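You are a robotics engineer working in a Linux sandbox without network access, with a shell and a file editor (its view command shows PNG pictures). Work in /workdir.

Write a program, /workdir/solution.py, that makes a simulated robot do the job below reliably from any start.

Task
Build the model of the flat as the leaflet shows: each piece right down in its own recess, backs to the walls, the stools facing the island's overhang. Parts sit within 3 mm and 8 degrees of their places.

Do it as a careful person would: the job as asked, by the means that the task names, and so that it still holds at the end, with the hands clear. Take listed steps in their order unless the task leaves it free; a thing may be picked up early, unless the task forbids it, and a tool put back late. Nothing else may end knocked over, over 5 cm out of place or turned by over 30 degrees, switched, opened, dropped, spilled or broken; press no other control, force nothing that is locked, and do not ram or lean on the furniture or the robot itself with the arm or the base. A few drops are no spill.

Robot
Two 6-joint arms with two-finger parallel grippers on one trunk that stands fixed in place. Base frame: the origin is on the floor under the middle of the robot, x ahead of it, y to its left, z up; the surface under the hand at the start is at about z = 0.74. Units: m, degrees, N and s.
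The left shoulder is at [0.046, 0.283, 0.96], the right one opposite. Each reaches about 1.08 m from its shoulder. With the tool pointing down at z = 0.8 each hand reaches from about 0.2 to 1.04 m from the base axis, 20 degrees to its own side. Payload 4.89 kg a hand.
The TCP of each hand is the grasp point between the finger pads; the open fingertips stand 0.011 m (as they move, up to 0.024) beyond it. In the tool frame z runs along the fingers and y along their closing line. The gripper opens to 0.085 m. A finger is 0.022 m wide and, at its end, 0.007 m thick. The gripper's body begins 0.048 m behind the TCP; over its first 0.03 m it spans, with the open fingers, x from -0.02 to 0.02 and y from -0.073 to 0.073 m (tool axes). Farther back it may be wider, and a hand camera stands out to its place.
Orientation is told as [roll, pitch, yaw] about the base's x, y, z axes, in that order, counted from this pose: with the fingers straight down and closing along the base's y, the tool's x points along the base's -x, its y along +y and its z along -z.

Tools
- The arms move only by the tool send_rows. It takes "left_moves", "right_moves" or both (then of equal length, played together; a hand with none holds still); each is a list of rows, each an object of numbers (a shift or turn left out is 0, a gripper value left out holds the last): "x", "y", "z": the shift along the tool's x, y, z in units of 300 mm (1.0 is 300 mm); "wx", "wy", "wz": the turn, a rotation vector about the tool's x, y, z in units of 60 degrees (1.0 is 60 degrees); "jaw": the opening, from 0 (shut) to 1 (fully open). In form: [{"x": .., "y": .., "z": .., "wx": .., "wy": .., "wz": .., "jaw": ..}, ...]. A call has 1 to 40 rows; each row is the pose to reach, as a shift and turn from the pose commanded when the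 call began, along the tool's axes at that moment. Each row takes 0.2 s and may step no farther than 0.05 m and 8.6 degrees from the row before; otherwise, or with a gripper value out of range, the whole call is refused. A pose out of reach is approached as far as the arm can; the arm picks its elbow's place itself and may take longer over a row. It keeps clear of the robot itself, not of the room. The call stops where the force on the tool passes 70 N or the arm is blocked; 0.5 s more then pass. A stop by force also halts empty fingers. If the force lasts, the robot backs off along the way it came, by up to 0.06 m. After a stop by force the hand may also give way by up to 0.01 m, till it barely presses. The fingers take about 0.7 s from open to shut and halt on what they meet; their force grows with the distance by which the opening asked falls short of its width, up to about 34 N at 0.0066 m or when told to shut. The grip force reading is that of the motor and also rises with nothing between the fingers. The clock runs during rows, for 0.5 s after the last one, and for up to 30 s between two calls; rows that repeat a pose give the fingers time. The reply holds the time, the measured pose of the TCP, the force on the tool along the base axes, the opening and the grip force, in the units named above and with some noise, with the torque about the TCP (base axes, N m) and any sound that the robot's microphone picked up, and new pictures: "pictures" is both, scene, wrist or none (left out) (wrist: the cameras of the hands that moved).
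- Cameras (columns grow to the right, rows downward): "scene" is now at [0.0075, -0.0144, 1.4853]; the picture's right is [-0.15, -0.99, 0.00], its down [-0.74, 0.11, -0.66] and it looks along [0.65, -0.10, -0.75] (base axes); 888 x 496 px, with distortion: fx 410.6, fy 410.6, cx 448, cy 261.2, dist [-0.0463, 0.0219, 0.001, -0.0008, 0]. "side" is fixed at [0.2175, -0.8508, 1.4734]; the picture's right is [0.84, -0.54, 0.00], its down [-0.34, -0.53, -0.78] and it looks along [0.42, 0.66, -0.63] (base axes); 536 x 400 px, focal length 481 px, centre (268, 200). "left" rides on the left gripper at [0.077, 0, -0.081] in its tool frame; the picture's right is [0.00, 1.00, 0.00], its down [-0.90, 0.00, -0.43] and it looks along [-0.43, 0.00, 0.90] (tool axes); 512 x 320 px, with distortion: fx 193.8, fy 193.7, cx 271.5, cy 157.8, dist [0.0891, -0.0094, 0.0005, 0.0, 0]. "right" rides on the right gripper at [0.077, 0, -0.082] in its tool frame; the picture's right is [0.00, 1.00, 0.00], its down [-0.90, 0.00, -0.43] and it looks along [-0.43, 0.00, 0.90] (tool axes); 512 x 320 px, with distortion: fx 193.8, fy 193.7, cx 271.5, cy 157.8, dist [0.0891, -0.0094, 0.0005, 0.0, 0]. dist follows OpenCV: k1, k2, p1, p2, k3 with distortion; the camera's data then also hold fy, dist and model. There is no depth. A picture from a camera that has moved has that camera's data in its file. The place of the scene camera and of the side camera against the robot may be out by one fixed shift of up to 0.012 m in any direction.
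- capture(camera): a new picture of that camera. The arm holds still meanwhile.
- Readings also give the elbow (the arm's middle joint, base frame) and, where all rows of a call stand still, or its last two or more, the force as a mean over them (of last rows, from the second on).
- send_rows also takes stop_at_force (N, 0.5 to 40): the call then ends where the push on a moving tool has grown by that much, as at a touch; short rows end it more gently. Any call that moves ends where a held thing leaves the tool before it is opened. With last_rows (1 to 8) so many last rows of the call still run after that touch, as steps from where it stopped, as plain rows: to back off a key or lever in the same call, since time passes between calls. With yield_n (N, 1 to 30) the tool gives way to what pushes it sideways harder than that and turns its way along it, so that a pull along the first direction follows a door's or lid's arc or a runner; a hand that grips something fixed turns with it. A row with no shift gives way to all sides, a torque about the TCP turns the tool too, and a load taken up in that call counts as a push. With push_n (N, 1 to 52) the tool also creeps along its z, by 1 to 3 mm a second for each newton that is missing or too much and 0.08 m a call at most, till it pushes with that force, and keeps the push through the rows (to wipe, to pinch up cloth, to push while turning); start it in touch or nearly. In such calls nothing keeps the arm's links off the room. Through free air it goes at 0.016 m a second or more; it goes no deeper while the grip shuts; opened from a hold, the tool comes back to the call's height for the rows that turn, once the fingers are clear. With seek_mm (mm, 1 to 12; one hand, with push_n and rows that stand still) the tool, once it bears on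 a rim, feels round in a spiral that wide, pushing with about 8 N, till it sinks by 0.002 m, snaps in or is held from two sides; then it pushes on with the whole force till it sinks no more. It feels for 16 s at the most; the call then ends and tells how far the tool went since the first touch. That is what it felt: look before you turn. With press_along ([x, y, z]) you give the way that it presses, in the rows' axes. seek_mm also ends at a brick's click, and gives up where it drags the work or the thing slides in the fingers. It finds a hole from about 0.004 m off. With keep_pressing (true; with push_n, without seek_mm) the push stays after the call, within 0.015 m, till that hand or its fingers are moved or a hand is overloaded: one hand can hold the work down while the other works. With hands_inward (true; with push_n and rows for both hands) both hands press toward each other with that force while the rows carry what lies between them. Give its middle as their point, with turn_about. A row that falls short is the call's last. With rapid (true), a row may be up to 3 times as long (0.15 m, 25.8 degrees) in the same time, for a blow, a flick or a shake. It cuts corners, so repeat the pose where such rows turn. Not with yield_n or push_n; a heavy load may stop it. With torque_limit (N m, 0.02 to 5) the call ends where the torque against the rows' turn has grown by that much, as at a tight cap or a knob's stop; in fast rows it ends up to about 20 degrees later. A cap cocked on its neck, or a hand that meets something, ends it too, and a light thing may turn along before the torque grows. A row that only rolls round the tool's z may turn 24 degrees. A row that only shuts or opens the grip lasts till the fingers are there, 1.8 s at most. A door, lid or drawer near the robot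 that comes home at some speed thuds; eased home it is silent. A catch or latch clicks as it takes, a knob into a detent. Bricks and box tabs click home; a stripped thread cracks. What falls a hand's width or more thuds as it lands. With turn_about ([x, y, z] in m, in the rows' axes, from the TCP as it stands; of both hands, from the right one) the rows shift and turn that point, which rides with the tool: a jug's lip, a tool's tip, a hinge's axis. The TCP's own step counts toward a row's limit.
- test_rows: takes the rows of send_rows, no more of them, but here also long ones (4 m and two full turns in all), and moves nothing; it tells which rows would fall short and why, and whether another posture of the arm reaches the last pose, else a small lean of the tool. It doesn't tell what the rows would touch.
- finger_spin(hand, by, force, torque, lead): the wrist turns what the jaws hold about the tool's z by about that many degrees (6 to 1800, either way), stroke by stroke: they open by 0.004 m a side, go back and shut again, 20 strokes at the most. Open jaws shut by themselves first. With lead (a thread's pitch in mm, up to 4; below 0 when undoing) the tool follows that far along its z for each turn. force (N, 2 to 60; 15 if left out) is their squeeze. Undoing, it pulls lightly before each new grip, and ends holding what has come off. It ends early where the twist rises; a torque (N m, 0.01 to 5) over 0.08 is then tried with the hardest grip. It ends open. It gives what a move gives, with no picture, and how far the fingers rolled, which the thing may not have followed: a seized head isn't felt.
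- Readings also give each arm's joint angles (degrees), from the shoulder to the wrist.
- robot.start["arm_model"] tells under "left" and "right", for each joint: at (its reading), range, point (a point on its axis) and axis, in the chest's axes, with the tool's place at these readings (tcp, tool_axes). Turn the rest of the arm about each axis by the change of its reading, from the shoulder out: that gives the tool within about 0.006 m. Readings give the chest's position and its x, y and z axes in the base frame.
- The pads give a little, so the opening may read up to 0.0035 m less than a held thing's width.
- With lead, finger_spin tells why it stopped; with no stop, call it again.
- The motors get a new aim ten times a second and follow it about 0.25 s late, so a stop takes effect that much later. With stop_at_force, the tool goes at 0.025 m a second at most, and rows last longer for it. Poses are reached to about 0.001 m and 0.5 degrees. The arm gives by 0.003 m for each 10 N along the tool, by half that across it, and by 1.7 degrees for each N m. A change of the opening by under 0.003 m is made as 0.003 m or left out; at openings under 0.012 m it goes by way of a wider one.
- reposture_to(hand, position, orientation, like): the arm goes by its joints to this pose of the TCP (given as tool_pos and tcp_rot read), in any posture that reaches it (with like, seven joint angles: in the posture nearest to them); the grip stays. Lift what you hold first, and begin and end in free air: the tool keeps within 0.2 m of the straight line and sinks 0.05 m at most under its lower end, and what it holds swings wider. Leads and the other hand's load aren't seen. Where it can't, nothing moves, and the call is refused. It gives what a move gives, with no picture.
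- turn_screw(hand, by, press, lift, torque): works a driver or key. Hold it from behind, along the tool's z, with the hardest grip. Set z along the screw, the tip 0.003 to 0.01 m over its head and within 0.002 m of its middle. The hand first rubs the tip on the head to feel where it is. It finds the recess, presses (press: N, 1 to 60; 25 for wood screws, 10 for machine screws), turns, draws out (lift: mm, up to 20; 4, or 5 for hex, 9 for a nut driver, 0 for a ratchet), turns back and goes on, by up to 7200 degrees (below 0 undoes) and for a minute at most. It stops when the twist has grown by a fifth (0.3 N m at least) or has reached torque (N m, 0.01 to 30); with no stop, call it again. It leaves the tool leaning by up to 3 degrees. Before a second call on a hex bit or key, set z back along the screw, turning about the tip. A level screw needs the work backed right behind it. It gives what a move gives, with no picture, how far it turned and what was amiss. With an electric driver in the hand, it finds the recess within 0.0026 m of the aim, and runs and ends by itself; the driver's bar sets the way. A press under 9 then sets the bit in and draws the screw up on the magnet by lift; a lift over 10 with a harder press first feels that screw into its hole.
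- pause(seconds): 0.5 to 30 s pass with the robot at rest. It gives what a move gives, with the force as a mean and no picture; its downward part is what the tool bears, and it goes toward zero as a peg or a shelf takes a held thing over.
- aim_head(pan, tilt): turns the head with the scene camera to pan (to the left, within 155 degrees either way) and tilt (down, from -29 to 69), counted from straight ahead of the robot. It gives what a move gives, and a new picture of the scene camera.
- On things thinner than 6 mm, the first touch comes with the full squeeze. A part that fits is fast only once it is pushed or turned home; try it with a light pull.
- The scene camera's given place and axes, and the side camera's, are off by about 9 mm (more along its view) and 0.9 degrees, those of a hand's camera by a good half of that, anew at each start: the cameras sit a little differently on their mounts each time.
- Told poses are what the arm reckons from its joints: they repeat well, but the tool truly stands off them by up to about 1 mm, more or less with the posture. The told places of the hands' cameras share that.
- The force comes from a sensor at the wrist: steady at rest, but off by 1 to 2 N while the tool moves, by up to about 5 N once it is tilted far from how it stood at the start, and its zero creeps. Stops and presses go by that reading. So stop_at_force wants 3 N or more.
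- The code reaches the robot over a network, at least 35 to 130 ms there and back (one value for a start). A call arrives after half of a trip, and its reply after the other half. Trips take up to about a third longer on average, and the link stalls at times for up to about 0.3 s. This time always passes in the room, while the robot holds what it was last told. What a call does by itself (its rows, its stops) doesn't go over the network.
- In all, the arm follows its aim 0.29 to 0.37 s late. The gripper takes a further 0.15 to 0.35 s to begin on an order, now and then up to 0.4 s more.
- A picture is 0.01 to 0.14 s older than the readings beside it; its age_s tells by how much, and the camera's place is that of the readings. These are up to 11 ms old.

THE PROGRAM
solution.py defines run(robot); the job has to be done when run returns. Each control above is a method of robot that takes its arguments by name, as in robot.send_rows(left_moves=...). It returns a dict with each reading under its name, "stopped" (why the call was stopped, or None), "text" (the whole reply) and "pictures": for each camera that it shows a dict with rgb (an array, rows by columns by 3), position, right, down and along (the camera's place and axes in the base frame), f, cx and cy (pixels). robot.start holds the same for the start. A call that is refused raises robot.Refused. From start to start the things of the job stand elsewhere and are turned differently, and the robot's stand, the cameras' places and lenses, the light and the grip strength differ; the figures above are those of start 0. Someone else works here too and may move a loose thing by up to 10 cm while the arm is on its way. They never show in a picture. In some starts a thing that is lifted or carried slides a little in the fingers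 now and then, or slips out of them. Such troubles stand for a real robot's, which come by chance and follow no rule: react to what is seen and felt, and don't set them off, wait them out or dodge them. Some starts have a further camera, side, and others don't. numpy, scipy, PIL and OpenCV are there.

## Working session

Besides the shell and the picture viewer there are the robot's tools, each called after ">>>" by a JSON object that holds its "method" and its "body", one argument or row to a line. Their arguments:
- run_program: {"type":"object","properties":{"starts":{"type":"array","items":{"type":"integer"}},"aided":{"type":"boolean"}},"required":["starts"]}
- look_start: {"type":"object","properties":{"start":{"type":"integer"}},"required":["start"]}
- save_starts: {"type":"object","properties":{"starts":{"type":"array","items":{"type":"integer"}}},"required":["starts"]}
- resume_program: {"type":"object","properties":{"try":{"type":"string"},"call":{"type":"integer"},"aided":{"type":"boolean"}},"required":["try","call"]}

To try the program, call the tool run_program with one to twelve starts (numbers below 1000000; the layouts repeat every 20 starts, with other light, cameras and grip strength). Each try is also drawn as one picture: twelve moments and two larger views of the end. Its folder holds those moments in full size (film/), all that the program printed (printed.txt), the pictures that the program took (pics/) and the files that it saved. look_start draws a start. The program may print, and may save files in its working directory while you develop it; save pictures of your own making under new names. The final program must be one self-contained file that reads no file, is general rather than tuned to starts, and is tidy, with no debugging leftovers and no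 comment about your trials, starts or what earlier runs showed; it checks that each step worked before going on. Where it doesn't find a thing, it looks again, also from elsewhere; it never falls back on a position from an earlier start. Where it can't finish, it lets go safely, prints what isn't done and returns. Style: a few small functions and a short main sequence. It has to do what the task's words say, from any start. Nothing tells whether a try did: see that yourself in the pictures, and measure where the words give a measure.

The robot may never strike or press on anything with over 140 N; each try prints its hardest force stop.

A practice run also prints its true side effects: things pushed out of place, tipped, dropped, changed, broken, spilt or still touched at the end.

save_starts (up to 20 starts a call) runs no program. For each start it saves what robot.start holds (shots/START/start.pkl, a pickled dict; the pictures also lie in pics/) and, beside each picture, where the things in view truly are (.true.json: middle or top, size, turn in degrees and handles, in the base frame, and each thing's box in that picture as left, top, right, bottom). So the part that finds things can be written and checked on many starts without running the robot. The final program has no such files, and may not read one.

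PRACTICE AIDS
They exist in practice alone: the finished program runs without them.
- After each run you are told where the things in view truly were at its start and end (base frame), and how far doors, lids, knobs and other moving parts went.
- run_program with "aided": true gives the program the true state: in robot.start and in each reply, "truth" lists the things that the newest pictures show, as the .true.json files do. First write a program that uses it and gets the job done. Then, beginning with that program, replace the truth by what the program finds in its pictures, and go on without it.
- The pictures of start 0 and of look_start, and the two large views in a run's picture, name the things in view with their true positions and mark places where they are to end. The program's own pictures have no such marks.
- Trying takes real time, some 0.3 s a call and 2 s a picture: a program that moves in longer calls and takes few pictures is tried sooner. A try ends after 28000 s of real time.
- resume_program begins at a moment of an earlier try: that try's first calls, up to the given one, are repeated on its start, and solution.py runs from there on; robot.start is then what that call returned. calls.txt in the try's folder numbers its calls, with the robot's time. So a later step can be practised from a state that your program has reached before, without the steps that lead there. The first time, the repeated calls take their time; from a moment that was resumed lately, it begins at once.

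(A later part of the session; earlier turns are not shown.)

```bash
cd /workdir; cat src/d_arm.py
```

```text
# ---------------------------------------------------------------- the arms

FLIP = np.array([-1.0, 1, -1])
LENS = frame(-77, 0, 81, 0, -25.5, 0)
HIGH = 885.0


class Arm:
    """One arm. Its pose is that of the hand's frame, which is the base frame's own when the fingers point down."""

    def __init__(self, robot, side):
        self.robot, self.side, self.sign = robot, side, 1 if side == "left" else -1
        self.shoulder = 1000 * np.add(robot.start["chest position"], robot.start["arm_model"][side]["point"][0])
        self.mount, self.camera, self.bias = None, None, np.zeros(3)
        self.piece, self.held, self.shut_at, self.parked = None, None, None, False
        self.read(robot.start)

    def read(self, reply):
        self.pose = frame(*1000 * np.array(reply[self.side + "_tool_pos"]) + self.bias, *reply[self.side + "_tcp_rot"])
        self.width = 1000 * reply[self.side + "_gripper_width"]

    def send(self, poses, width=None, **options):
        """One call of the robot. Tells whether it was stopped, and raises Trouble if the held piece is gone."""
        steps = inv(self.pose) @ np.array(poses)
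        values = np.c_[FLIP * steps[:, :3, 3] / 300, FLIP * Rotation.from_matrix(steps[:, :3, :3]).as_rotvec(degrees=True) / 60]
        jaw = {} if width is None else {"jaw": float(np.clip(width / 85, 0, 1))}
        rows = [dict(zip(("x", "y", "z", "wx", "wy", "wz"), row), **jaw) for row in values.tolist()]
        try:
            reply = self.robot.send_rows(**{self.side + "_moves": rows}, **options)
        except self.robot.Refused as refusal:
            raise Trouble(f"a move of the {self.side} arm was refused: {refusal}")
        self.read(reply)
        if self.piece and ("left the tool" in (reply["stopped"] or "") or self.width < self.shut_at - 4):
            self.let_fall()
            raise Trouble("it slipped out of the fingers")
        return reply["stopped"]

    def let_fall(self):
        self.piece.pose, self.piece = self.pose @ self.held, None

    def posture(self, poses):
        """The first joint's angle, the last one's, how far the arm is stretched, and the height of the wrist."""
        wrist = carry(poses, np.array([0, 0, 242.0])) - self.shoulder
        pan = np.arctan2(wrist[..., 1], wrist[..., 0]) + self.sign * np.arcsin(np.minimum(1, 133.3 / norm(wrist[..., :2], axis=-1)))
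        link = unit(np.cross(np.stack([-np.sin(pan), np.cos(pan), 0 * pan], -1), poses[..., :3, 2]))
        twist = np.arctan2(-(link * poses[..., :3, 1]).sum(-1), (link * poses[..., :3, 0]).sum(-1))
        x, y, z = np.moveaxis(wrist - 100 * link, -1, 0)
        return np.degrees(pan), np.degrees(twist), np.hypot(x * np.cos(pan) + y * np.sin(pan), z), z + self.shoulder[2]

    def stretch(self, points):
        return self.posture(frame(points[..., 0], points[..., 1], HIGH))[2]

    def overreach(self, poses):
        """By how much the poses lie outside what the arm reaches with ease."""
        pan, twist, stretch, height = self.posture(poses)
        return np.maximum.reduce([0 * pan, np.abs(twist) - 166, stretch - 802, 170 - stretch, 875 - height, -self.sign * pan - 85, tilt(poses) - 75])

    def reaches(self, poses, height=HIGH + 20):
        """Tells whether the arm reaches the poses, and reaches them raised to the height, too."""
        return self.overreach(poses) + self.overreach(at_height(poses, np.maximum(poses[..., 2, 3], height))) == 0

    def unwound(self, pose):
        """The pose's coordinates, with the yaw counted so that the last joint stays in range between any two of them."""
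        pan, twist = self.posture(pose)[:2]
        values = coords(pose)
        values[5] = pan + twist + wrap(values[5] - pan - twist)
        return values

    def path(self, start, end, stride=45):
        a, b = self.unwound(start), self.unwound(end)
        count = int(np.ceil(max(norm((b - a)[:3]) / stride, norm((b - a)[3:]) / 8, 0.5)))
        return list(frame(*np.linspace(a, b, count + 1)[1:].T))

    def move(self, target, width=None, stride=45, hold=1, **options):
        self.follow(self.path(self.pose, target, stride) + [target] * hold, width, **options)

    def follow(self, poses, width=None, **options):
        """Goes through the poses, in calls that each turn the hand by less than half a turn."""
        while len(poses):
            count = np.argmax(np.r_[np.trace(inv(self.pose) @ poses[:40], axis1=1, axis2=2) < 0.1, True])
            stopped = self.send(poses[:count], width, **options)
            if stopped:
                raise Trouble(f"the {self.side} arm was stopped: {stopped}")
            miss, poses = coords(inv(poses[count - 1]) @ self.pose), poses[count:]
            if norm(miss[:3]) > 6 or norm(miss[3:]) > 4:
                raise Trouble(f"the {self.side} arm fell short")

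    def rise(self, by, stride=15):
        self.move(frame(z=by) @ self.pose, stride=stride, hold=0)

    def back_off(self, by):
        self.move(self.pose @ frame(z=by), stride=15, hold=0)

    def grip(self, width):
        self.send([self.pose], width)

    def look(self):
        view = View(self.robot.capture(camera=self.side)["pictures"][self.side], np.eye(4) if self.mount is None else self.mount)
        if self.mount is not None:
            self.pose = view.told @ inv(self.camera)
        view.hand, view.covers = self.pose, [(Shape(hand_parts(self.width), 50), self.pose)]
        return view

    def align(self, views):
        """Splits the gap between the hand's readings and its camera's told places into a part that turns with the hand and a fixed one."""
        rows = np.vstack([np.c_[view.hand[:3, :3], np.eye(3)] for view in views] + [0.2 * np.eye(6)[3:]])
        gaps = np.concatenate([(view.told - view.hand)[:3, 3] for view in views] + [np.zeros(3)])
        self.camera = np.eye(4)
        self.camera[:3, 3], bias = np.split(np.linalg.lstsq(rows, gaps, rcond=None)[0], 2)
        self.camera[:3, :3] = Rotation.from_matrix([(inv(view.hand) @ view.told)[:3, :3] for view in views]).mean().as_matrix()
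        self.bias = self.bias + bias
        self.pose = frame(*bias) @ self.pose


def aimed_at(point, yaw, pitch, distance):
    """The hand pose whose camera looks at the point."""
    return frame(*point, 0, pitch, yaw) @ frame(*-(LENS @ frame(z=-distance))[:3, 3])


class Ground:
    """A map of how high the bodies on the table stand, each widened by a margin."""
    CORNER, CELL = np.array([0, -1300]), 2

    def __init__(self, bodies, margin):
        height = np.full((700, 1300), TABLE_Z, np.float32)
        for shape, pose in bodies:
            corners = self.cells(carry(pose, shape.corners))
            cells = grid(*(range(low, high + 1) for low, high in zip(corners.min(0), corners.max(0))))
            starts, ends = (carry(inv(pose), np.insert(self.CORNER + self.CELL * (cells + 0.5), 2, z, 1)) for z in (1200, 700))
            np.maximum.at(height, tuple(cells.T), 1200 - 500 * shape.entries(starts, ends, 0.5).min(1))
        self.height = cv2.dilate(height, cv2.getStructuringElement(cv2.MORPH_ELLIPSE, [1 + 2 * round(margin / self.CELL)] * 2))

    def cells(self, points):
        return np.clip(((points[..., :2] - self.CORNER) / self.CELL).astype(int), 0, [699, 1299])

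    def gap(self, poses, points):
        """For each pose, the least height of the points over the ground."""
        points = carry(np.float32(poses), np.float32(points))
        return (points[..., 2] - self.height[tuple(np.moveaxis(self.cells(points), -1, 0))]).min(-1)


def plan_route(arm, target, ground, rim, width):
    """The poses of a way to above the target. A load is kept low and, where that is cheap, over bare table."""
    hand = hand_cloud(width)
    load = carry(arm.held, cloud([(arm.piece.shape.low, arm.piece.shape.high)], 12)) if arm.piece else hand[:1]
    margin, pace = (25, 45) if not arm.piece else (16, 10) if is_wall(arm.piece.kind) else (12, 20)
    points, ends = np.vstack([hand, load]), np.linspace(arm.unwound(arm.pose), arm.unwound(target), 4)

    def trace(knots, shares, points):
        way = np.maximum(0, 1 - np.abs(shares[:, None] - np.arange(4))) @ knots
        needed = way[..., 2] + margin - ground.gap(frame(*np.moveaxis(way, -1, 0)), points)
        way[..., 2] = needed if arm.piece else np.maximum(needed, np.maximum(way[..., 2], HIGH))
        return way, frame(*np.moveaxis(way, -1, 0))

    def cost(knots):
        way, poses = trace(knots, np.linspace(0, 3, 46), points[::5])
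        length = norm(np.diff(way, axis=1), axis=2)
        at = carry(poses, load.mean(0))
        risk = (at[..., 2] - TABLE_Z) / 15 + np.clip(40 - inside(rim, at), 0, 80) / 8 if arm.piece else 0 * at[..., 2]
        return (length * (1 + risk[:, 1:])).sum(1) + 200 * arm.overreach(poses).sum(1)

    knots = ends
    for scale in (1, 0.5, 0.2, 0.1):
        trials = knots + RANDOM.normal(size=(60, 4, 6)) * scale * np.linspace(0, 1, 60)[:, None, None] * np.outer([0, 1, 1, 0], np.r_[220, 220, 0, 0, 0, 0.7 * abs(ends[3, 5] - ends[0, 5])])
        trials[..., 5] = np.clip(trials[..., 5], *sorted(ends[[0, 3], 5]))
        knots = trials[cost(trials).argmin()]
    way, poses = trace(knots, np.linspace(0, 3, 400), points)
    steps = np.abs(np.diff(way, axis=0))
    sweep = norm(np.diff(carry(poses, load[::7])[..., :2], axis=0), axis=2).max(1)
    rows = np.r_[0, np.cumsum(np.maximum.reduce([sweep / pace, norm(steps[:, :2], axis=1) / 42, norm(steps[:, 3:], axis=1) / 7.5]))]
    marks = np.r_[0, np.flatnonzero(np.diff(rows.astype(int))), 399]
    way[marks, 2] = [way[before:after + 1, 2].max() for before, after in zip(np.r_[0, marks[:-1]], np.r_[marks[1:], 399])]
    stations = [arm.pose, *frame(*way[marks].T)]
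    return [pose for a, b in zip(stations, stations[1:]) for pose in arm.path(a, b, 25 if arm.piece else 48)]


def inside(rim, points):
    """How far the points lie inside the table's rim."""
    sides = ConvexHull(rim[:, :2]).equations
    return -(points[..., :2] @ sides[:, :2].T + sides[:, 2]).max(-1)
```

```bash
cd /workdir; cat src/e_job.py
```

```text
# ---------------------------------------------------------------- what stands where

@dataclass(eq=False)
class Piece:
    kind: str
    shape: Shape
    recess: np.ndarray
    racked: bool
    pose: np.ndarray = None
    placed: bool = False


class Scene:
    """Keeps track of the things on the table, and moves the arms among them to look."""

    def __init__(self, robot):
        self.robot = robot
        self.arms = [Arm(robot, "left"), Arm(robot, "right")]
        self.pieces = [Piece(kind, SHAPES[kind], frame(x, y, 0, 0, 0, yaw), is_wall(kind)) for kind, x, y, yaw in STEPS]
        self.base, self.leaflet, self.rim, self.racks = None, None, None, []

    def seat(self, piece):
        return self.base @ piece.recess @ frame(z=-RECESS_DEPTH)

    def where(self, piece):
        return self.seat(piece) if piece.placed else piece.pose

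    def things(self, but=None):
        """All that is known to stand on the table or the base, as (shape, pose)."""
        pieces = [(piece.shape, self.where(piece)) for piece in self.pieces if piece is not but and piece.pose is not None]
        return pieces + self.racks + [(LEAFLET, self.leaflet)]

    def bodies(self, but=None):
        return self.things(but) + [(BOARD, self.base)]

    def travel(self, arm, target, width=None, hold=2):
        if not arm.piece and arm.pose[2, 3] < HIGH - 10:
            arm.rise(HIGH - arm.pose[2, 3], 30)
        poses = plan_route(arm, target, Ground(self.bodies(arm.piece), 8), self.rim, max(arm.width, width or 0))
        arm.parked = False
        arm.follow(poses + poses[-1:] * hold, width)

    def park(self, arm):
        if not arm.parked:
            self.travel(arm, frame(330, 560 * arm.sign, 1060), hold=0)
            arm.parked = True

    def use(self, arm):
        for other in self.arms:
            if other is not arm:
                self.park(other)

    def overview(self):
        """Finds the base, the leaflet and the table's rim from the head, with both hands raised out of the way."""
        for arm in self.arms:
            arm.move(at_height(arm.pose, 1150), hold=0)
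            arm.move(frame(470, 230 * arm.sign, 1220), hold=0)
        pan, down = self.robot.start["head pan, tilt"]
        for turn in (0, 15, -15, 40, -40):
            with suppress(Trouble):
                backdrop = Backdrop(View(self.robot.aim_head(pan=pan + turn, tilt=down)["pictures"]["scene"]))
                base, gain, share = seek([backdrop], BOARD, frame(z=BASE_Z))
                note("base", coords(base), gain, share)
                if share > 0.6 and gain > 3000:
                    backdrop.add(BOARD, base)
                    behind = base @ frame(*grid(span(-200, 200, 20), span(110, 330, 20), [TABLE_Z - BASE_Z], [62], [0], [0]).T)
                    self.base, self.leaflet = base, climb([backdrop], LEAFLET, behind, [10, 10, 0, 0, 0, 0])[0]
                    self.rim = backdrop.floor_points(backdrop.rays[backdrop.rim[:, 1], backdrop.rim[:, 0]], TABLE_Z)
                    return
        raise Trouble("the model's base is not to be seen")

    def calibrate(self, arm):
        """Measures a hand camera's mount, and with it the base, from four sides."""
        self.use(arm)
        for along in (90, 30, 130):
            views, point = [], carry(self.base, np.array([-along * arm.sign, -15, 0]))
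            for yaw, pitch, distance in ((0, 0, 300), (-80 * arm.sign, 10, 280), (0, -15, 260), (80 * arm.sign, 15, 290)):
                self.travel(arm, aimed_at(point, yaw, pitch, distance), 85)
                views.append(arm.look())
            mount, base, agree = fit_mount(views, self.base)
            note("mount", arm.side, coords(mount), coords(base), round(agree, 2))
            if agree > 0.65:
                arm.align(views)
                note("align", arm.side, coords(arm.camera), arm.bias)
                shift = base @ inv(self.base)
                arm.mount, self.base, self.leaflet, self.rim = mount, base, shift @ self.leaflet, carry(shift, self.rim)
                return
        raise Trouble(f"the {arm.side} hand's camera does not make out the base")

    def sight_base(self, views, others):
        """Follows the base, which slides easily. Tells whether the pictures show it well."""
        def fitted(pose):
            return fit(views, BASE, pose, [4, 4, 0.02, 0.003, 0.003, 1], (5, 3, 2, 1.25), others)

        base, agree = fitted(self.base)
        if agree < 0.5:
            guesses = self.base @ frame(*grid(span(-120, 120, 8), span(-120, 120, 8), [0], [0], [0], span(-12, 12, 4)).T)
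            guess = climb([Backdrop(view, others) for view in views], BOARD, guesses, [4, 4, 0, 0, 0, 1.5])[0]
            base, agree = max((base, agree), fitted(guess), key=lambda result: result[1])
        note("   base", coords(base)[[0, 1, 5]], round(agree, 2))
        if agree > 0.4:
            self.base = base
        return agree > 0.4

    def sweep(self, yaw):
        """Pictures of the whole table from the hand cameras."""
        low, high = self.rim.min(0) + 140, self.rim.max(0) - 140
        points = grid(np.linspace(low[1], high[1], 5), np.linspace(low[0], high[0], 3), [TABLE_Z])[:, [1, 0, 2]]
        ground, views = Ground([(LEAFLET, self.leaflet)], 20), []
        for arm in sorted(self.arms, key=lambda arm: arm.parked):
            self.use(arm)
            for point in points[(points[:, 1] > 0) == (arm.sign > 0)][::arm.sign]:
                pose = aimed_at(point, yaw, 0, 380)
                if inside(self.rim, point) > 40 and arm.reaches(pose) and ground.gap(pose, hand_cloud(85)) > 20:
                    self.travel(arm, pose, 85)
                    views.append(arm.look())
        return views

    def survey(self, yaw=0):
        """Finds the racks and all loose pieces anew. Returns the pictures."""
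        views, loose = self.sweep(yaw), [piece for piece in self.pieces if not piece.placed]
        racked, self.racks = {piece.kind: piece for piece in loose if piece.racked}, []
        for piece in loose:
            piece.pose = None
        self.sight_base(views, self.things())
        sought = {piece: piece.shape for piece in loose if not piece.racked}
        sought.update({rack: loaded(rack, {kind: y for kind, y in slots.items() if kind in racked}) for rack, slots in RACKS.items()})
        for thing, pose in identify([Backdrop(view, self.bodies()) for view in views], sought).items():
            if thing in RACKS:
                self.racks.append((thing, pose))
                for kind in racked.keys() & RACKS[thing].keys():
                    racked[kind].pose = pose @ frame(0, RACKS[thing][kind], RACKED_Z - TABLE_Z)
            else:
                thing.pose = pose
        return views

    def look_round(self, piece):
        """Two slanting pictures of a piece, from the sides on which most of it shows."""
        pose, others = self.where(piece), self.bodies(piece)
        middle, points = carry(pose, piece.shape.middle), carry(pose, piece.shape.skin[0][:3].T)
        yaws = np.arange(-180, 180, 20)
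        hands = aimed_at(middle, yaws, -14, 225 + SIZE[piece.kind][0] / 4)
        hands = at_height(hands, np.maximum(hands[:, 2, 3], HIGH))
        free = Ground(others, 8).gap(hands, hand_cloud(85)) > 15
        arm = max(self.arms, key=lambda arm: ((free & arm.reaches(hands)).sum() > 6, arm.stretch(self.seat(piece)[:3, 3]) < 790, not arm.parked))
        self.use(arm)
        merit = np.where(free & arm.reaches(hands), 0.0, -np.inf)
        for i, eye in enumerate((hands @ LENS)[:, :3, 3]):
            area = piece.shape.skin[2][(DIRECTIONS @ (carry(inv(pose), eye) - piece.shape.middle)).argmax()]
            hidden = np.any([shape.hides(carry(inv(at), points), carry(inv(at), eye)) for shape, at in others if norm(at[:3, 3] - middle) < 330], axis=0)
            merit[i] += np.log(1 + (area * ~hidden).sum())
        views = []
        for _ in range(2):
            i = np.argmax(merit - np.abs(arm.posture(hands)[1] - arm.posture(arm.pose)[1]) / 400)
            if np.isinf(merit[i]):
                piece.pose = None
                raise Trouble("no hand gets near enough to see it")
            self.travel(arm, hands[i], 85)
            views.append(arm.look())
            merit -= np.maximum(0, 100 - np.abs(wrap(yaws - yaws[i]))) / 20
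        return views

    def sits(self, piece, pose):
        """Tells whether a piece at this pose is right down in its recess."""
        corners = piece.shape.corners
        misses = np.abs(carry(inv(self.seat(piece)) @ pose @ frame(yaw=like_turns(piece.kind)), corners) - corners)[:, corners[:, 2] == 0]
        note("   seat", misses.max(1)[misses.max((1, 2)).argmin()])
        return bool((misses < [3.5, 3.5, 3]).all((1, 2)).any())

    def locate(self, piece):
        """Measures a piece from close by. Where it isn't as expected, searches those pictures and then the whole table."""
        yaws = [60, -60]
        for _ in range(6):
            if piece.pose is None:
                if not yaws:
                    break
                views = self.survey(yaws.pop())
                if piece.pose is None:
                    seen = Inspection(views, piece.shape, self.bodies()).anywhere()
                    piece.pose, piece.racked = seen.pose if seen.likely() else None, False
                continue
            views = self.look_round(piece)
            if np.abs(carry(inv(self.base), self.where(piece)[:3, 3])[:2] / [280, 160]).max() < 1 and not piece.racked:
                self.sight_base(views, self.things(piece) + [(piece.shape, self.where(piece))])
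            inspection, expected = Inspection(views, piece.shape, self.bodies(piece)), self.where(piece)
            seen = inspection.near(expected)
            if not seen.clear() and not piece.racked:
                seen = inspection.best([seen, inspection.anywhere()], 0.1)
            note("locate", piece.kind, coords(seen.pose), f"m{seen.match:.2f} a{seen.agree:.2f} g{seen.gain / (seen.area + 1):.2f}")
            note_truth(piece, seen.pose, inspection, expected)
            piece.pose = seen.pose if seen.likely() else None
            piece.placed = piece.pose is not None and self.sits(piece, piece.pose)
            if piece.pose is not None and norm(carry(seen.pose, piece.shape.middle) - carry(expected, piece.shape.middle)) < 20:
                return
        raise Lost("it is not to be found")


# ---------------------------------------------------------------- handling the pieces

def choose_grip(scene, piece):
    """The arm, the piece's pose in the hand and the opening that leave most room at the pick and at the recess; None if there is none."""
    kind, seat, options = piece.kind, scene.seat(piece), []
    length = SIZE[kind][0]
    around, placed = scene.bodies(piece), [(other.shape, scene.seat(other)) for other in scene.pieces if other.placed]
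    shifts = [max(0, length / 2 - 48)] if is_wall(kind) else [0, -length / 5, length / 5] if length > 60 else [0]
    for (turn, tip), flip, like, shift, play in product(GRIPS.get(kind, [(0, 60)]), (0, 180), like_turns(kind), shifts, (14, 7)):
        width, pose = SIZE[kind][0 if turn else 1], piece.pose @ frame(yaw=like)
        opening, hand = min(85, width + play), frame(z=tip, yaw=turn + flip) @ frame(0 if turn else -shift, 0, tip_depth(width))
        room = min(clearance(carry(pose @ hand, hand_cloud(opening)), around) + play / 4, clearance(carry(seat @ hand, hand_cloud(width + 6)), placed) + 4, 8)
        for arm in scene.arms:
            ends = np.array([pose @ hand, seat @ hand])
            if room > 2 and arm.reaches(ends).all():
                _, twist, stretch, _ = arm.posture(ends)
                strain = (np.maximum(0, stretch - 720) / 100 + (twist / 170) ** 2).sum() + 1.5 * arm.parked
                options.append((2 * room + play / 7 - strain - abs(shift) / 8 - (turn > 0), arm, pose, inv(hand), opening))
    if options:
        _, arm, piece.pose, held, opening = max(options, key=lambda option: option[0])
        return arm, held, opening


def grasp(arm, piece, held, width):
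    """Brings the open hand round the piece and shuts it. Where that fails, the hand goes back the way it came."""
    start, opening, target = arm.pose, arm.width, piece.pose @ inv(held)
    arm.send(arm.path(start, target, 5) + [target], stop_at_force=6)
    if norm((arm.pose - target)[:3, 3]) < 3:
        arm.grip(0)
    note("shut", round(arm.width, 1), (arm.pose - target)[:3, 3])
    if not -4.5 < arm.width - width < 2.5:
        arm.grip(opening)
        arm.move(start, stride=10, hold=0)
        raise Trouble("the fingers did not shut on it")
    arm.piece, arm.held, arm.shut_at, piece.racked = piece, held, arm.width, False


def release(arm):
    arm.let_fall()
    arm.grip(arm.width + 9)
    arm.back_off(45)


def pick(scene, arm, piece, held, opening):
    """Takes a standing piece from above. Returns the picture of it between the fingers."""
    def above():
        return at_height(piece.pose @ inv(held), piece.pose[2, 3] + piece.shape.high[2] + 34)

    scene.use(arm)
    scene.travel(arm, above(), max(opening, 50), hold=0)
    arm.move(above(), hold=2, stride=20)
    inspection = Inspection([arm.look()], piece.shape, scene.bodies(piece))
    seen = inspection.judge(piece.pose, [2, 2, 0.2, 1.5 if is_wall(piece.kind) else 0.05, 0.05, 2], (4, 3, 2, 1.25))
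    note("track", coords(inv(piece.pose) @ seen.pose), f"m{seen.match:.2f} a{seen.agree:.2f}")
    if not seen.likely() or norm((seen.pose - piece.pose)[:3, 3]) > 5:
        raise Trouble("it is no longer where it was")
    piece.pose = seen.pose
    arm.move(above(), opening)
    grasp(arm, piece, held, SIZE[piece.kind][int(abs(held[1, 1]) > 0.5)])
    view = arm.look()
    held[[0, 2], 3] = (inv(arm.pose) @ piece.pose)[[0, 2], 3]
    if is_wall(piece.kind):
        arm.held, agree = fit_held_wall(view, piece.shape, held, lifted=False)
    else:
        pose, agree = fit([view], piece.shape, arm.pose @ held, [0.5, 0.5, 0.1, 0.05, 0.05, 4 if is_table(piece.kind) else 0.5], (2, 1.5, 1.25), inspection.others)
        arm.held = inv(arm.pose) @ pose
    note("gripped", coords(arm.held), (arm.held - held)[:3, 3], round(agree, 2))
    return view


def measure(scene, arm, grasp_view, gripped):
    """One picture gives the piece in the hand and the recess below it, which is returned."""
    piece, view = arm.piece, arm.look()
    others = scene.things(piece)
    if not is_wall(piece.kind):
        held, agree = fit_held(grasp_view, view, piece, gripped, others)
    elif view.shows(carry(arm.pose @ arm.held, wall_end(piece.shape, gripped)[3:6] - [0, 0, 3]), others).all():
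        held, agree = fit_held_wall(view, piece.shape, gripped)
    else:
        held, agree = arm.held, 1.0
    note("held", coords(held @ inv(gripped)), round(agree, 2))
    if agree < 0.3:
        raise Trouble("it has shifted too far in the fingers")
    arm.held, others = held, others + [(piece.shape, arm.pose @ held)]
    if not scene.sight_base([view], others):
        raise Trouble("the base is not to be made out")
    return fit([view], BASE, scene.base, [1, 1, 0.3, 0.1, 0.1, 0.3], (1.25,), others)[0] @ piece.recess


def hover(scene, arm, height):
    """The hand pose that holds the piece level over its recess; a wall's foot then shows against the slot."""
    _, aside, above = (inv(arm.held) @ arm.camera @ arm.mount)[:3, 3]
    return scene.base @ arm.piece.recess @ frame(0, is_wall(arm.piece.kind) * aside * min(height, 30) / above, height) @ inv(arm.held)


def insert(arm, recess):
    """Dips one corner into the recess, slides it into the recess's corner, and rights the piece while it sinks. Tells whether it went home."""
    held, (length, width) = arm.held, SIZE[arm.piece.kind]
    end = -1 if held[0, 0] > -0.5 else 1
    corner = frame(end * length / 2, width / 2, 0)
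    roll, pitch = (11, 2.5) if is_wall(arm.piece.kind) else (7, np.clip(np.degrees(5.5 / length), 2, 7))

    def hand(inside_x, inside_y, z, rolled=1.0, pitched=1.0):
        return recess @ corner @ frame(-end * inside_x, -inside_y, z, -roll * rolled, end * pitch * pitched) @ inv(held @ corner)

    def height():
        return (inv(recess) @ arm.pose @ held @ corner)[2, 3]

    arm.send(arm.path(arm.pose, hand(2.5, 2.5, 9)) + [hand(2.5, 2.5, z) for z in (7, 5, 4, 3, 2, 1, 0, -1, -2, -3, -4)], stop_at_force=3)
    touch, dip = height(), 0.5 - min(width * np.sin(np.radians(roll)), length * np.sin(np.radians(pitch)))
    note("   touch", round(touch, 1), round(dip, 1))
    if touch > 6:
        return False
    held = frame(z=-max(0, touch - dip)) @ held
    z, low = min(touch, dip) - 0.6, 2.5 - RECESS_DEPTH
    slide = [hand(inset, inset, z) for inset in (1.5, 0.5, -0.5, -1.5, -1.5)]
    sink = [hand(-1.5, -1.5, z + (low - z) * t, 1 - t) for t in (0.2, 0.4, 0.6, 0.8, 1)]
    right = [hand(-1.5, -1.5 + t, low, 0, 1 - t) for t in (0.25, 0.5, 0.75, 1)]
    if arm.send(slide + sink + right, stop_at_force=12):
        note("   jam", round(height(), 1))
        return False
    arm.send([hand(-0.7, -0.5, low - k, 0, 0) for k in range(1, 9)], stop_at_force=7)
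    note("   down", round(height(), 1))
    return height() < 2 - RECESS_DEPTH


def place(scene, piece, arm, held, opening):
    """Takes a standing piece to its recess and sets it in."""
    note("grip", piece.kind, arm.side, coords(held), opening)
    grasp_view, low = pick(scene, arm, piece, held, opening), 18 if is_wall(piece.kind) else 14
    gripped = arm.held
    arm.rise(16, 6)
    for _ in range(2):
        scene.travel(arm, hover(scene, arm, low))
        measure(scene, arm, grasp_view, gripped)
        arm.move(hover(scene, arm, max(low, (arm.pose @ arm.held)[2, 3] - BASE_Z)), stride=5, hold=0)
        arm.move(hover(scene, arm, low), stride=5, hold=2, stop_at_force=6)
        if insert(arm, measure(scene, arm, grasp_view, gripped)):
            release(arm)
            piece.placed = True
            return
        arm.rise(20, 6)
    raise Trouble("it does not go into its recess")


# ---------------------------------------------------------------- setting things right

STANCES = [frame(), frame(roll=90), frame(roll=-90), frame(roll=180), frame(pitch=90), frame(pitch=-90)]


@dataclass
class Grip:
    merit: float
    hand: np.ndarray
    width: float

    def opening(self):
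        return min(85, self.width + 12)


def free_place(scene, arm, piece, grip, stance):
    """A pose on bare table, in this stance, where the hand can leave the piece and from where it can go on to its recess; None if there is none."""
    shape, others, count = piece.shape, scene.bodies(piece), 3000
    middles = RANDOM.uniform(scene.rim.min(0), scene.rim.max(0), (count, 3))
    goals = frame(*middles.T[:2], 0, 0, 0, RANDOM.uniform(0, 360, count)) @ frame(*-carry(stance, shape.middle)[:2]) @ resting(shape, stance)
    onward = np.any([(np.abs(other.stretch(middles) - 500) < 220) & (other.stretch(scene.seat(piece)[:3, 3]) < 780) for other in scene.arms], axis=0)
    goals = goals[onward & arm.reaches(goals @ grip.hand, 1000) & arm.reaches(goals @ grip.hand @ frame(z=45))]
    goals = goals[Ground(others, 10).gap(goals @ grip.hand, hand_cloud(grip.opening())) > -1]
    points = cloud([(shape.low, shape.high)], 25)
    room = np.max([margin * (Ground(others, margin).gap(goals, points) > -1) for margin in (20, 35, 50, 70, 90)], axis=0)
    room = np.minimum(room, 2 * inside(scene.rim, carry(goals, shape.corners)).min(1) - 80)
    hands, start = goals @ grip.hand, arm.pose if arm.piece else piece.pose @ grip.hand
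    cost = norm((hands - start)[:, :3, 3], axis=1) + np.abs(arm.posture(hands)[1] - arm.posture(start)[1]) - 250 * np.log(np.maximum(room, 1))
    return goals[room > 10][cost[room > 10].argmin()] if (room > 10).any() else None


def set_down(scene, arm, goal):
    """Carries the held piece to the goal, lowers it till it touches and lets go."""
    arm.rise(16, 6)
    scene.travel(arm, goal @ inv(arm.held))
    arm.move(frame(z=14) @ goal @ inv(arm.held), stride=5, hold=0, stop_at_force=6)
    arm.send([frame(z=z) @ goal @ inv(arm.held) for z in span(-8, 12, 1.25)[::-1]], stop_at_force=4)
    note("   set down", coords(arm.pose @ arm.held))
    release(arm)


def grips(piece, situations):
    """Grips on a piece, the best first. In each situation, a pose of the piece with the ground round it, the hand points downward and is clear."""
    shape, poses, count, found = piece.shape, np.array([pose for pose, _ in situations]), 12000, []
    for axis in np.flatnonzero(shape.high - shape.low < 81):
        width, tips = (shape.high - shape.low)[axis], RANDOM.uniform(shape.low - 3, shape.high + 3, (count, 3))
        tips[:, axis] = shape.middle[axis]
        across = (frame(yaw=90), frame(), frame(roll=90))[axis] @ frame(pitch=RANDOM.uniform(0, 360, count), yaw=RANDOM.choice([0, 180], count))
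        hands = frame(*tips.T) @ across @ frame(z=tip_depth(width))
        hands = hands[tilt(poses[:, None] @ hands).max(0) < 70]
        pads = carry(hands, grid([1.3 - width / 2, width / 2 - 1.3], span(-10, 10, 2.5), span(1, 25, 2.5) - tip_depth(width))[:, [1, 0, 2]])
        touch = np.any([((pads >= low) & (pads <= high)).all(2) for low, high in shape.bounds], axis=0)
        area = 6.25 * np.logical_and(*np.split(touch, 2, axis=1)).sum(1)
        merit = np.log(np.clip(area, 1, 250)) - np.square(tilt(poses[:, None] @ hands) / 50).sum(0) - norm(hands[:, :3, 3] - shape.middle, axis=1) / 150
        best = np.argsort(-merit)[area[np.argsort(-merit)] > 25][:2000]
        wide = hand_cloud(min(85, width + 12))
        points = np.vstack([hand_cloud(width + 3), wide, *(wide[::3] + [0, 0, back] for back in (20, 45, 80, 120))])
        best = best[shape.gap(carry(hands[best], points)).min(1) > 1]
        for pose, ground in situations:
            best = best[ground.gap(pose @ hands[best], points) > 1]
        found += [Grip(merit[i], hands[i], width) for i in best]
    return sorted(found, key=lambda grip: -grip.merit)


def take(scene, arm, piece, grip, opening):
    """Takes a piece in any attitude, coming in along the fingers."""
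    scene.travel(arm, piece.pose @ grip.hand @ frame(z=120), opening, hold=0)
    arm.move(piece.pose @ grip.hand @ frame(z=120), stride=15, hold=0)
    arm.move(piece.pose @ grip.hand @ frame(z=45), stride=5, hold=1, stop_at_force=8)
    grasp(arm, piece, inv(grip.hand), grip.width)


def turn_over(scene, piece, stance):
    """Moves a piece to a free place and leaves it in this stance. Tells whether one hand could do that."""
    situations = [(piece.pose, Ground(scene.bodies(piece), 2)), (resting(piece.shape, stance), Ground([], 0))]
    options = [(grip, arm) for grip in grips(piece, situations)[:300] for arm in scene.arms if arm.reaches(piece.pose @ grip.hand @ frame(z=[0, 120]), 950).all()]
    for grip, arm in sorted(options, key=lambda option: 0.3 * option[1].parked - option[0].merit)[:12]:
        goal = free_place(scene, arm, piece, grip, stance)
        if goal is not None:
            note("turn", piece.kind, arm.side, round(grip.merit, 2), "hand", coords(piece.pose @ grip.hand), "to", coords(goal @ grip.hand), grip.width)
            scene.use(arm)
            take(scene, arm, piece, grip, grip.opening())
            set_down(scene, arm, goal)
            return True
    return False


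def meeting(scene, piece, left, right, ground):
    """A pose of the piece, low over the table, at which both hands have these grips and lean apart alike; None if there is none."""
    up, side = unit(left.hand[:3, 2] + right.hand[:3, 2]), unit(left.hand[:3, 2] - right.hand[:3, 2])
    attitude = np.eye(4)
    attitude[:3, :3] = np.cross(side, up), side, up
    poses = frame(*grid(span(440, 680, 30), span(-120, 120, 40), [900]).T) @ attitude @ frame(*-piece.shape.middle)
    points = np.vstack([cloud([(piece.shape.low, piece.shape.high)], 15), carry(left.hand, hand_cloud(85)), carry(right.hand, hand_cloud(85))])
    poses = frame(z=25 - ground.gap(poses, points)) @ poses
    poses = poses[np.all([arm.reaches(poses @ grip.hand @ frame(z=back)) for arm, grip in zip(scene.arms, (left, right)) for back in (0, 120)], axis=0)]
    middles = carry(poses, piece.shape.middle)
    return poses[np.argmax(np.minimum(inside(scene.rim, middles), 150) - middles[:, 2] - np.abs(middles[:, 1]) / 5)] if len(poses) else None


def hand_over(scene, piece):
    """Stands a long piece up: one hand lifts it as it lies, and the other takes it from there by its top. Tells whether there was a way."""
    firsts = grips(piece, [(piece.pose, Ground(scene.bodies(piece), 2))])
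    seconds = [grip for grip in grips(piece, [(frame(z=TABLE_Z), Ground([], 0))]) if grip.merit > 3.5]
    firsts, seconds = firsts[::1 + len(firsts) // 150], seconds[::1 + len(seconds) // 150]
    pairs = [(a, b, np.degrees(np.arccos(np.clip(a.hand[:3, 2] @ b.hand[:3, 2], -1, 1)))) for a in firsts for b in seconds]
    pairs = sorted((pair for pair in pairs if 60 < pair[2] < 115), key=lambda pair: (pair[2] / 80) ** 2 - pair[0].merit - pair[1].merit)
    bodies = {grip.width: Shape(hand_parts(grip.opening()) + hand_parts(grip.width) + CAMERA_AND_WRIST, 99) for grip in firsts}
    clouds = {grip.width: np.vstack([hand_cloud(min(85, grip.width + 30)), hand_cloud(grip.width)]) for grip in seconds}
    ground = Ground(scene.bodies(piece), 20)
    for a, b, _ in pairs[:6000]:
        local, points = inv(a.hand) @ b.hand, clouds[b.width]
        if bodies[a.width].hides(carry(local, points), carry(local, points + [0, 0, 60]), 10).any():
            continue
        for giver, taker in (scene.arms, scene.arms[::-1]):
            if not giver.reaches(piece.pose @ a.hand @ frame(z=[0, 120]), 950).all():
                continue
            pose = meeting(scene, piece, *(a, b)[::giver.sign], ground)
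            if pose is None:
                continue
            note("hand over", giver.side, round(a.merit, 1), round(b.merit, 1), a.width, coords(piece.pose @ a.hand), coords(pose @ a.hand), coords(pose @ b.hand))
            scene.use(giver)
            take(scene, giver, piece, a, a.opening())
            giver.rise(16, 6)
            scene.travel(giver, pose @ a.hand, hold=0)
            giver.move(pose @ a.hand, stride=8, hold=2)
            piece.pose = giver.pose @ giver.held
            take(scene, taker, piece, b, min(85, b.width + 30))
            release(giver)
            giver.back_off(60)
            put_down(scene, taker)
            return True
    return False


def set_right(scene, piece):
    """Stands up a piece that lies, leans or is out of reach; failing that, turns it part way, or at least moves it clear of the rest."""
    if turn_over(scene, piece, STANCES[0]) or SIZE[piece.kind][0] > 60 and hand_over(scene, piece):
        return
    stances = STANCES[1:3] if is_wall(piece.kind) else [STANCES[i] for i in (4, 5, 1, 2)]
    if not any(turn_over(scene, piece, stance) for stance in stances):
        raise Trouble("no grip on it is free")


def put_down(scene, arm):
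    """Leaves the held piece on a free place, upright if the grip allows."""
    scene.use(arm)
    for stance in STANCES:
        goal = free_place(scene, arm, arm.piece, Grip(0, inv(arm.held), arm.width), stance)
        if goal is not None:
            return set_down(scene, arm, goal)
    raise Trouble("there is no room to put it down")


def free_hands(scene):
    """Puts down whatever a hand still holds: on a free place or, failing that, straight below."""
    for arm in scene.arms:
        with suppress(Trouble):
            if arm.piece:
                put_down(scene, arm)
        with suppress(Trouble):
            if arm.piece:
                drop = carry(arm.pose @ arm.held, arm.piece.shape.corners)[:, 2].min() - TABLE_Z + 5
                arm.send(arm.path(arm.pose, frame(z=-drop) @ arm.pose, max(4, drop / 38)), stop_at_force=4)
                release(arm)


def build(scene, piece):
    """Looks where the piece is and does the next thing that it needs, till it is seen to sit in its recess."""
    for _ in range(14):
        try:
            scene.locate(piece)
            if piece.placed:
                return
            grip = choose_grip(scene, piece) if tilt(piece.pose) < 8 else None
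            if grip:
                place(scene, piece, *grip)
            else:
                set_right(scene, piece)
        except Trouble as trouble:
            note(f"TROUBLE {piece.kind}: {trouble}")
            free_hands(scene)
            if isinstance(trouble, Lost):
                break
    piece.placed = False
```

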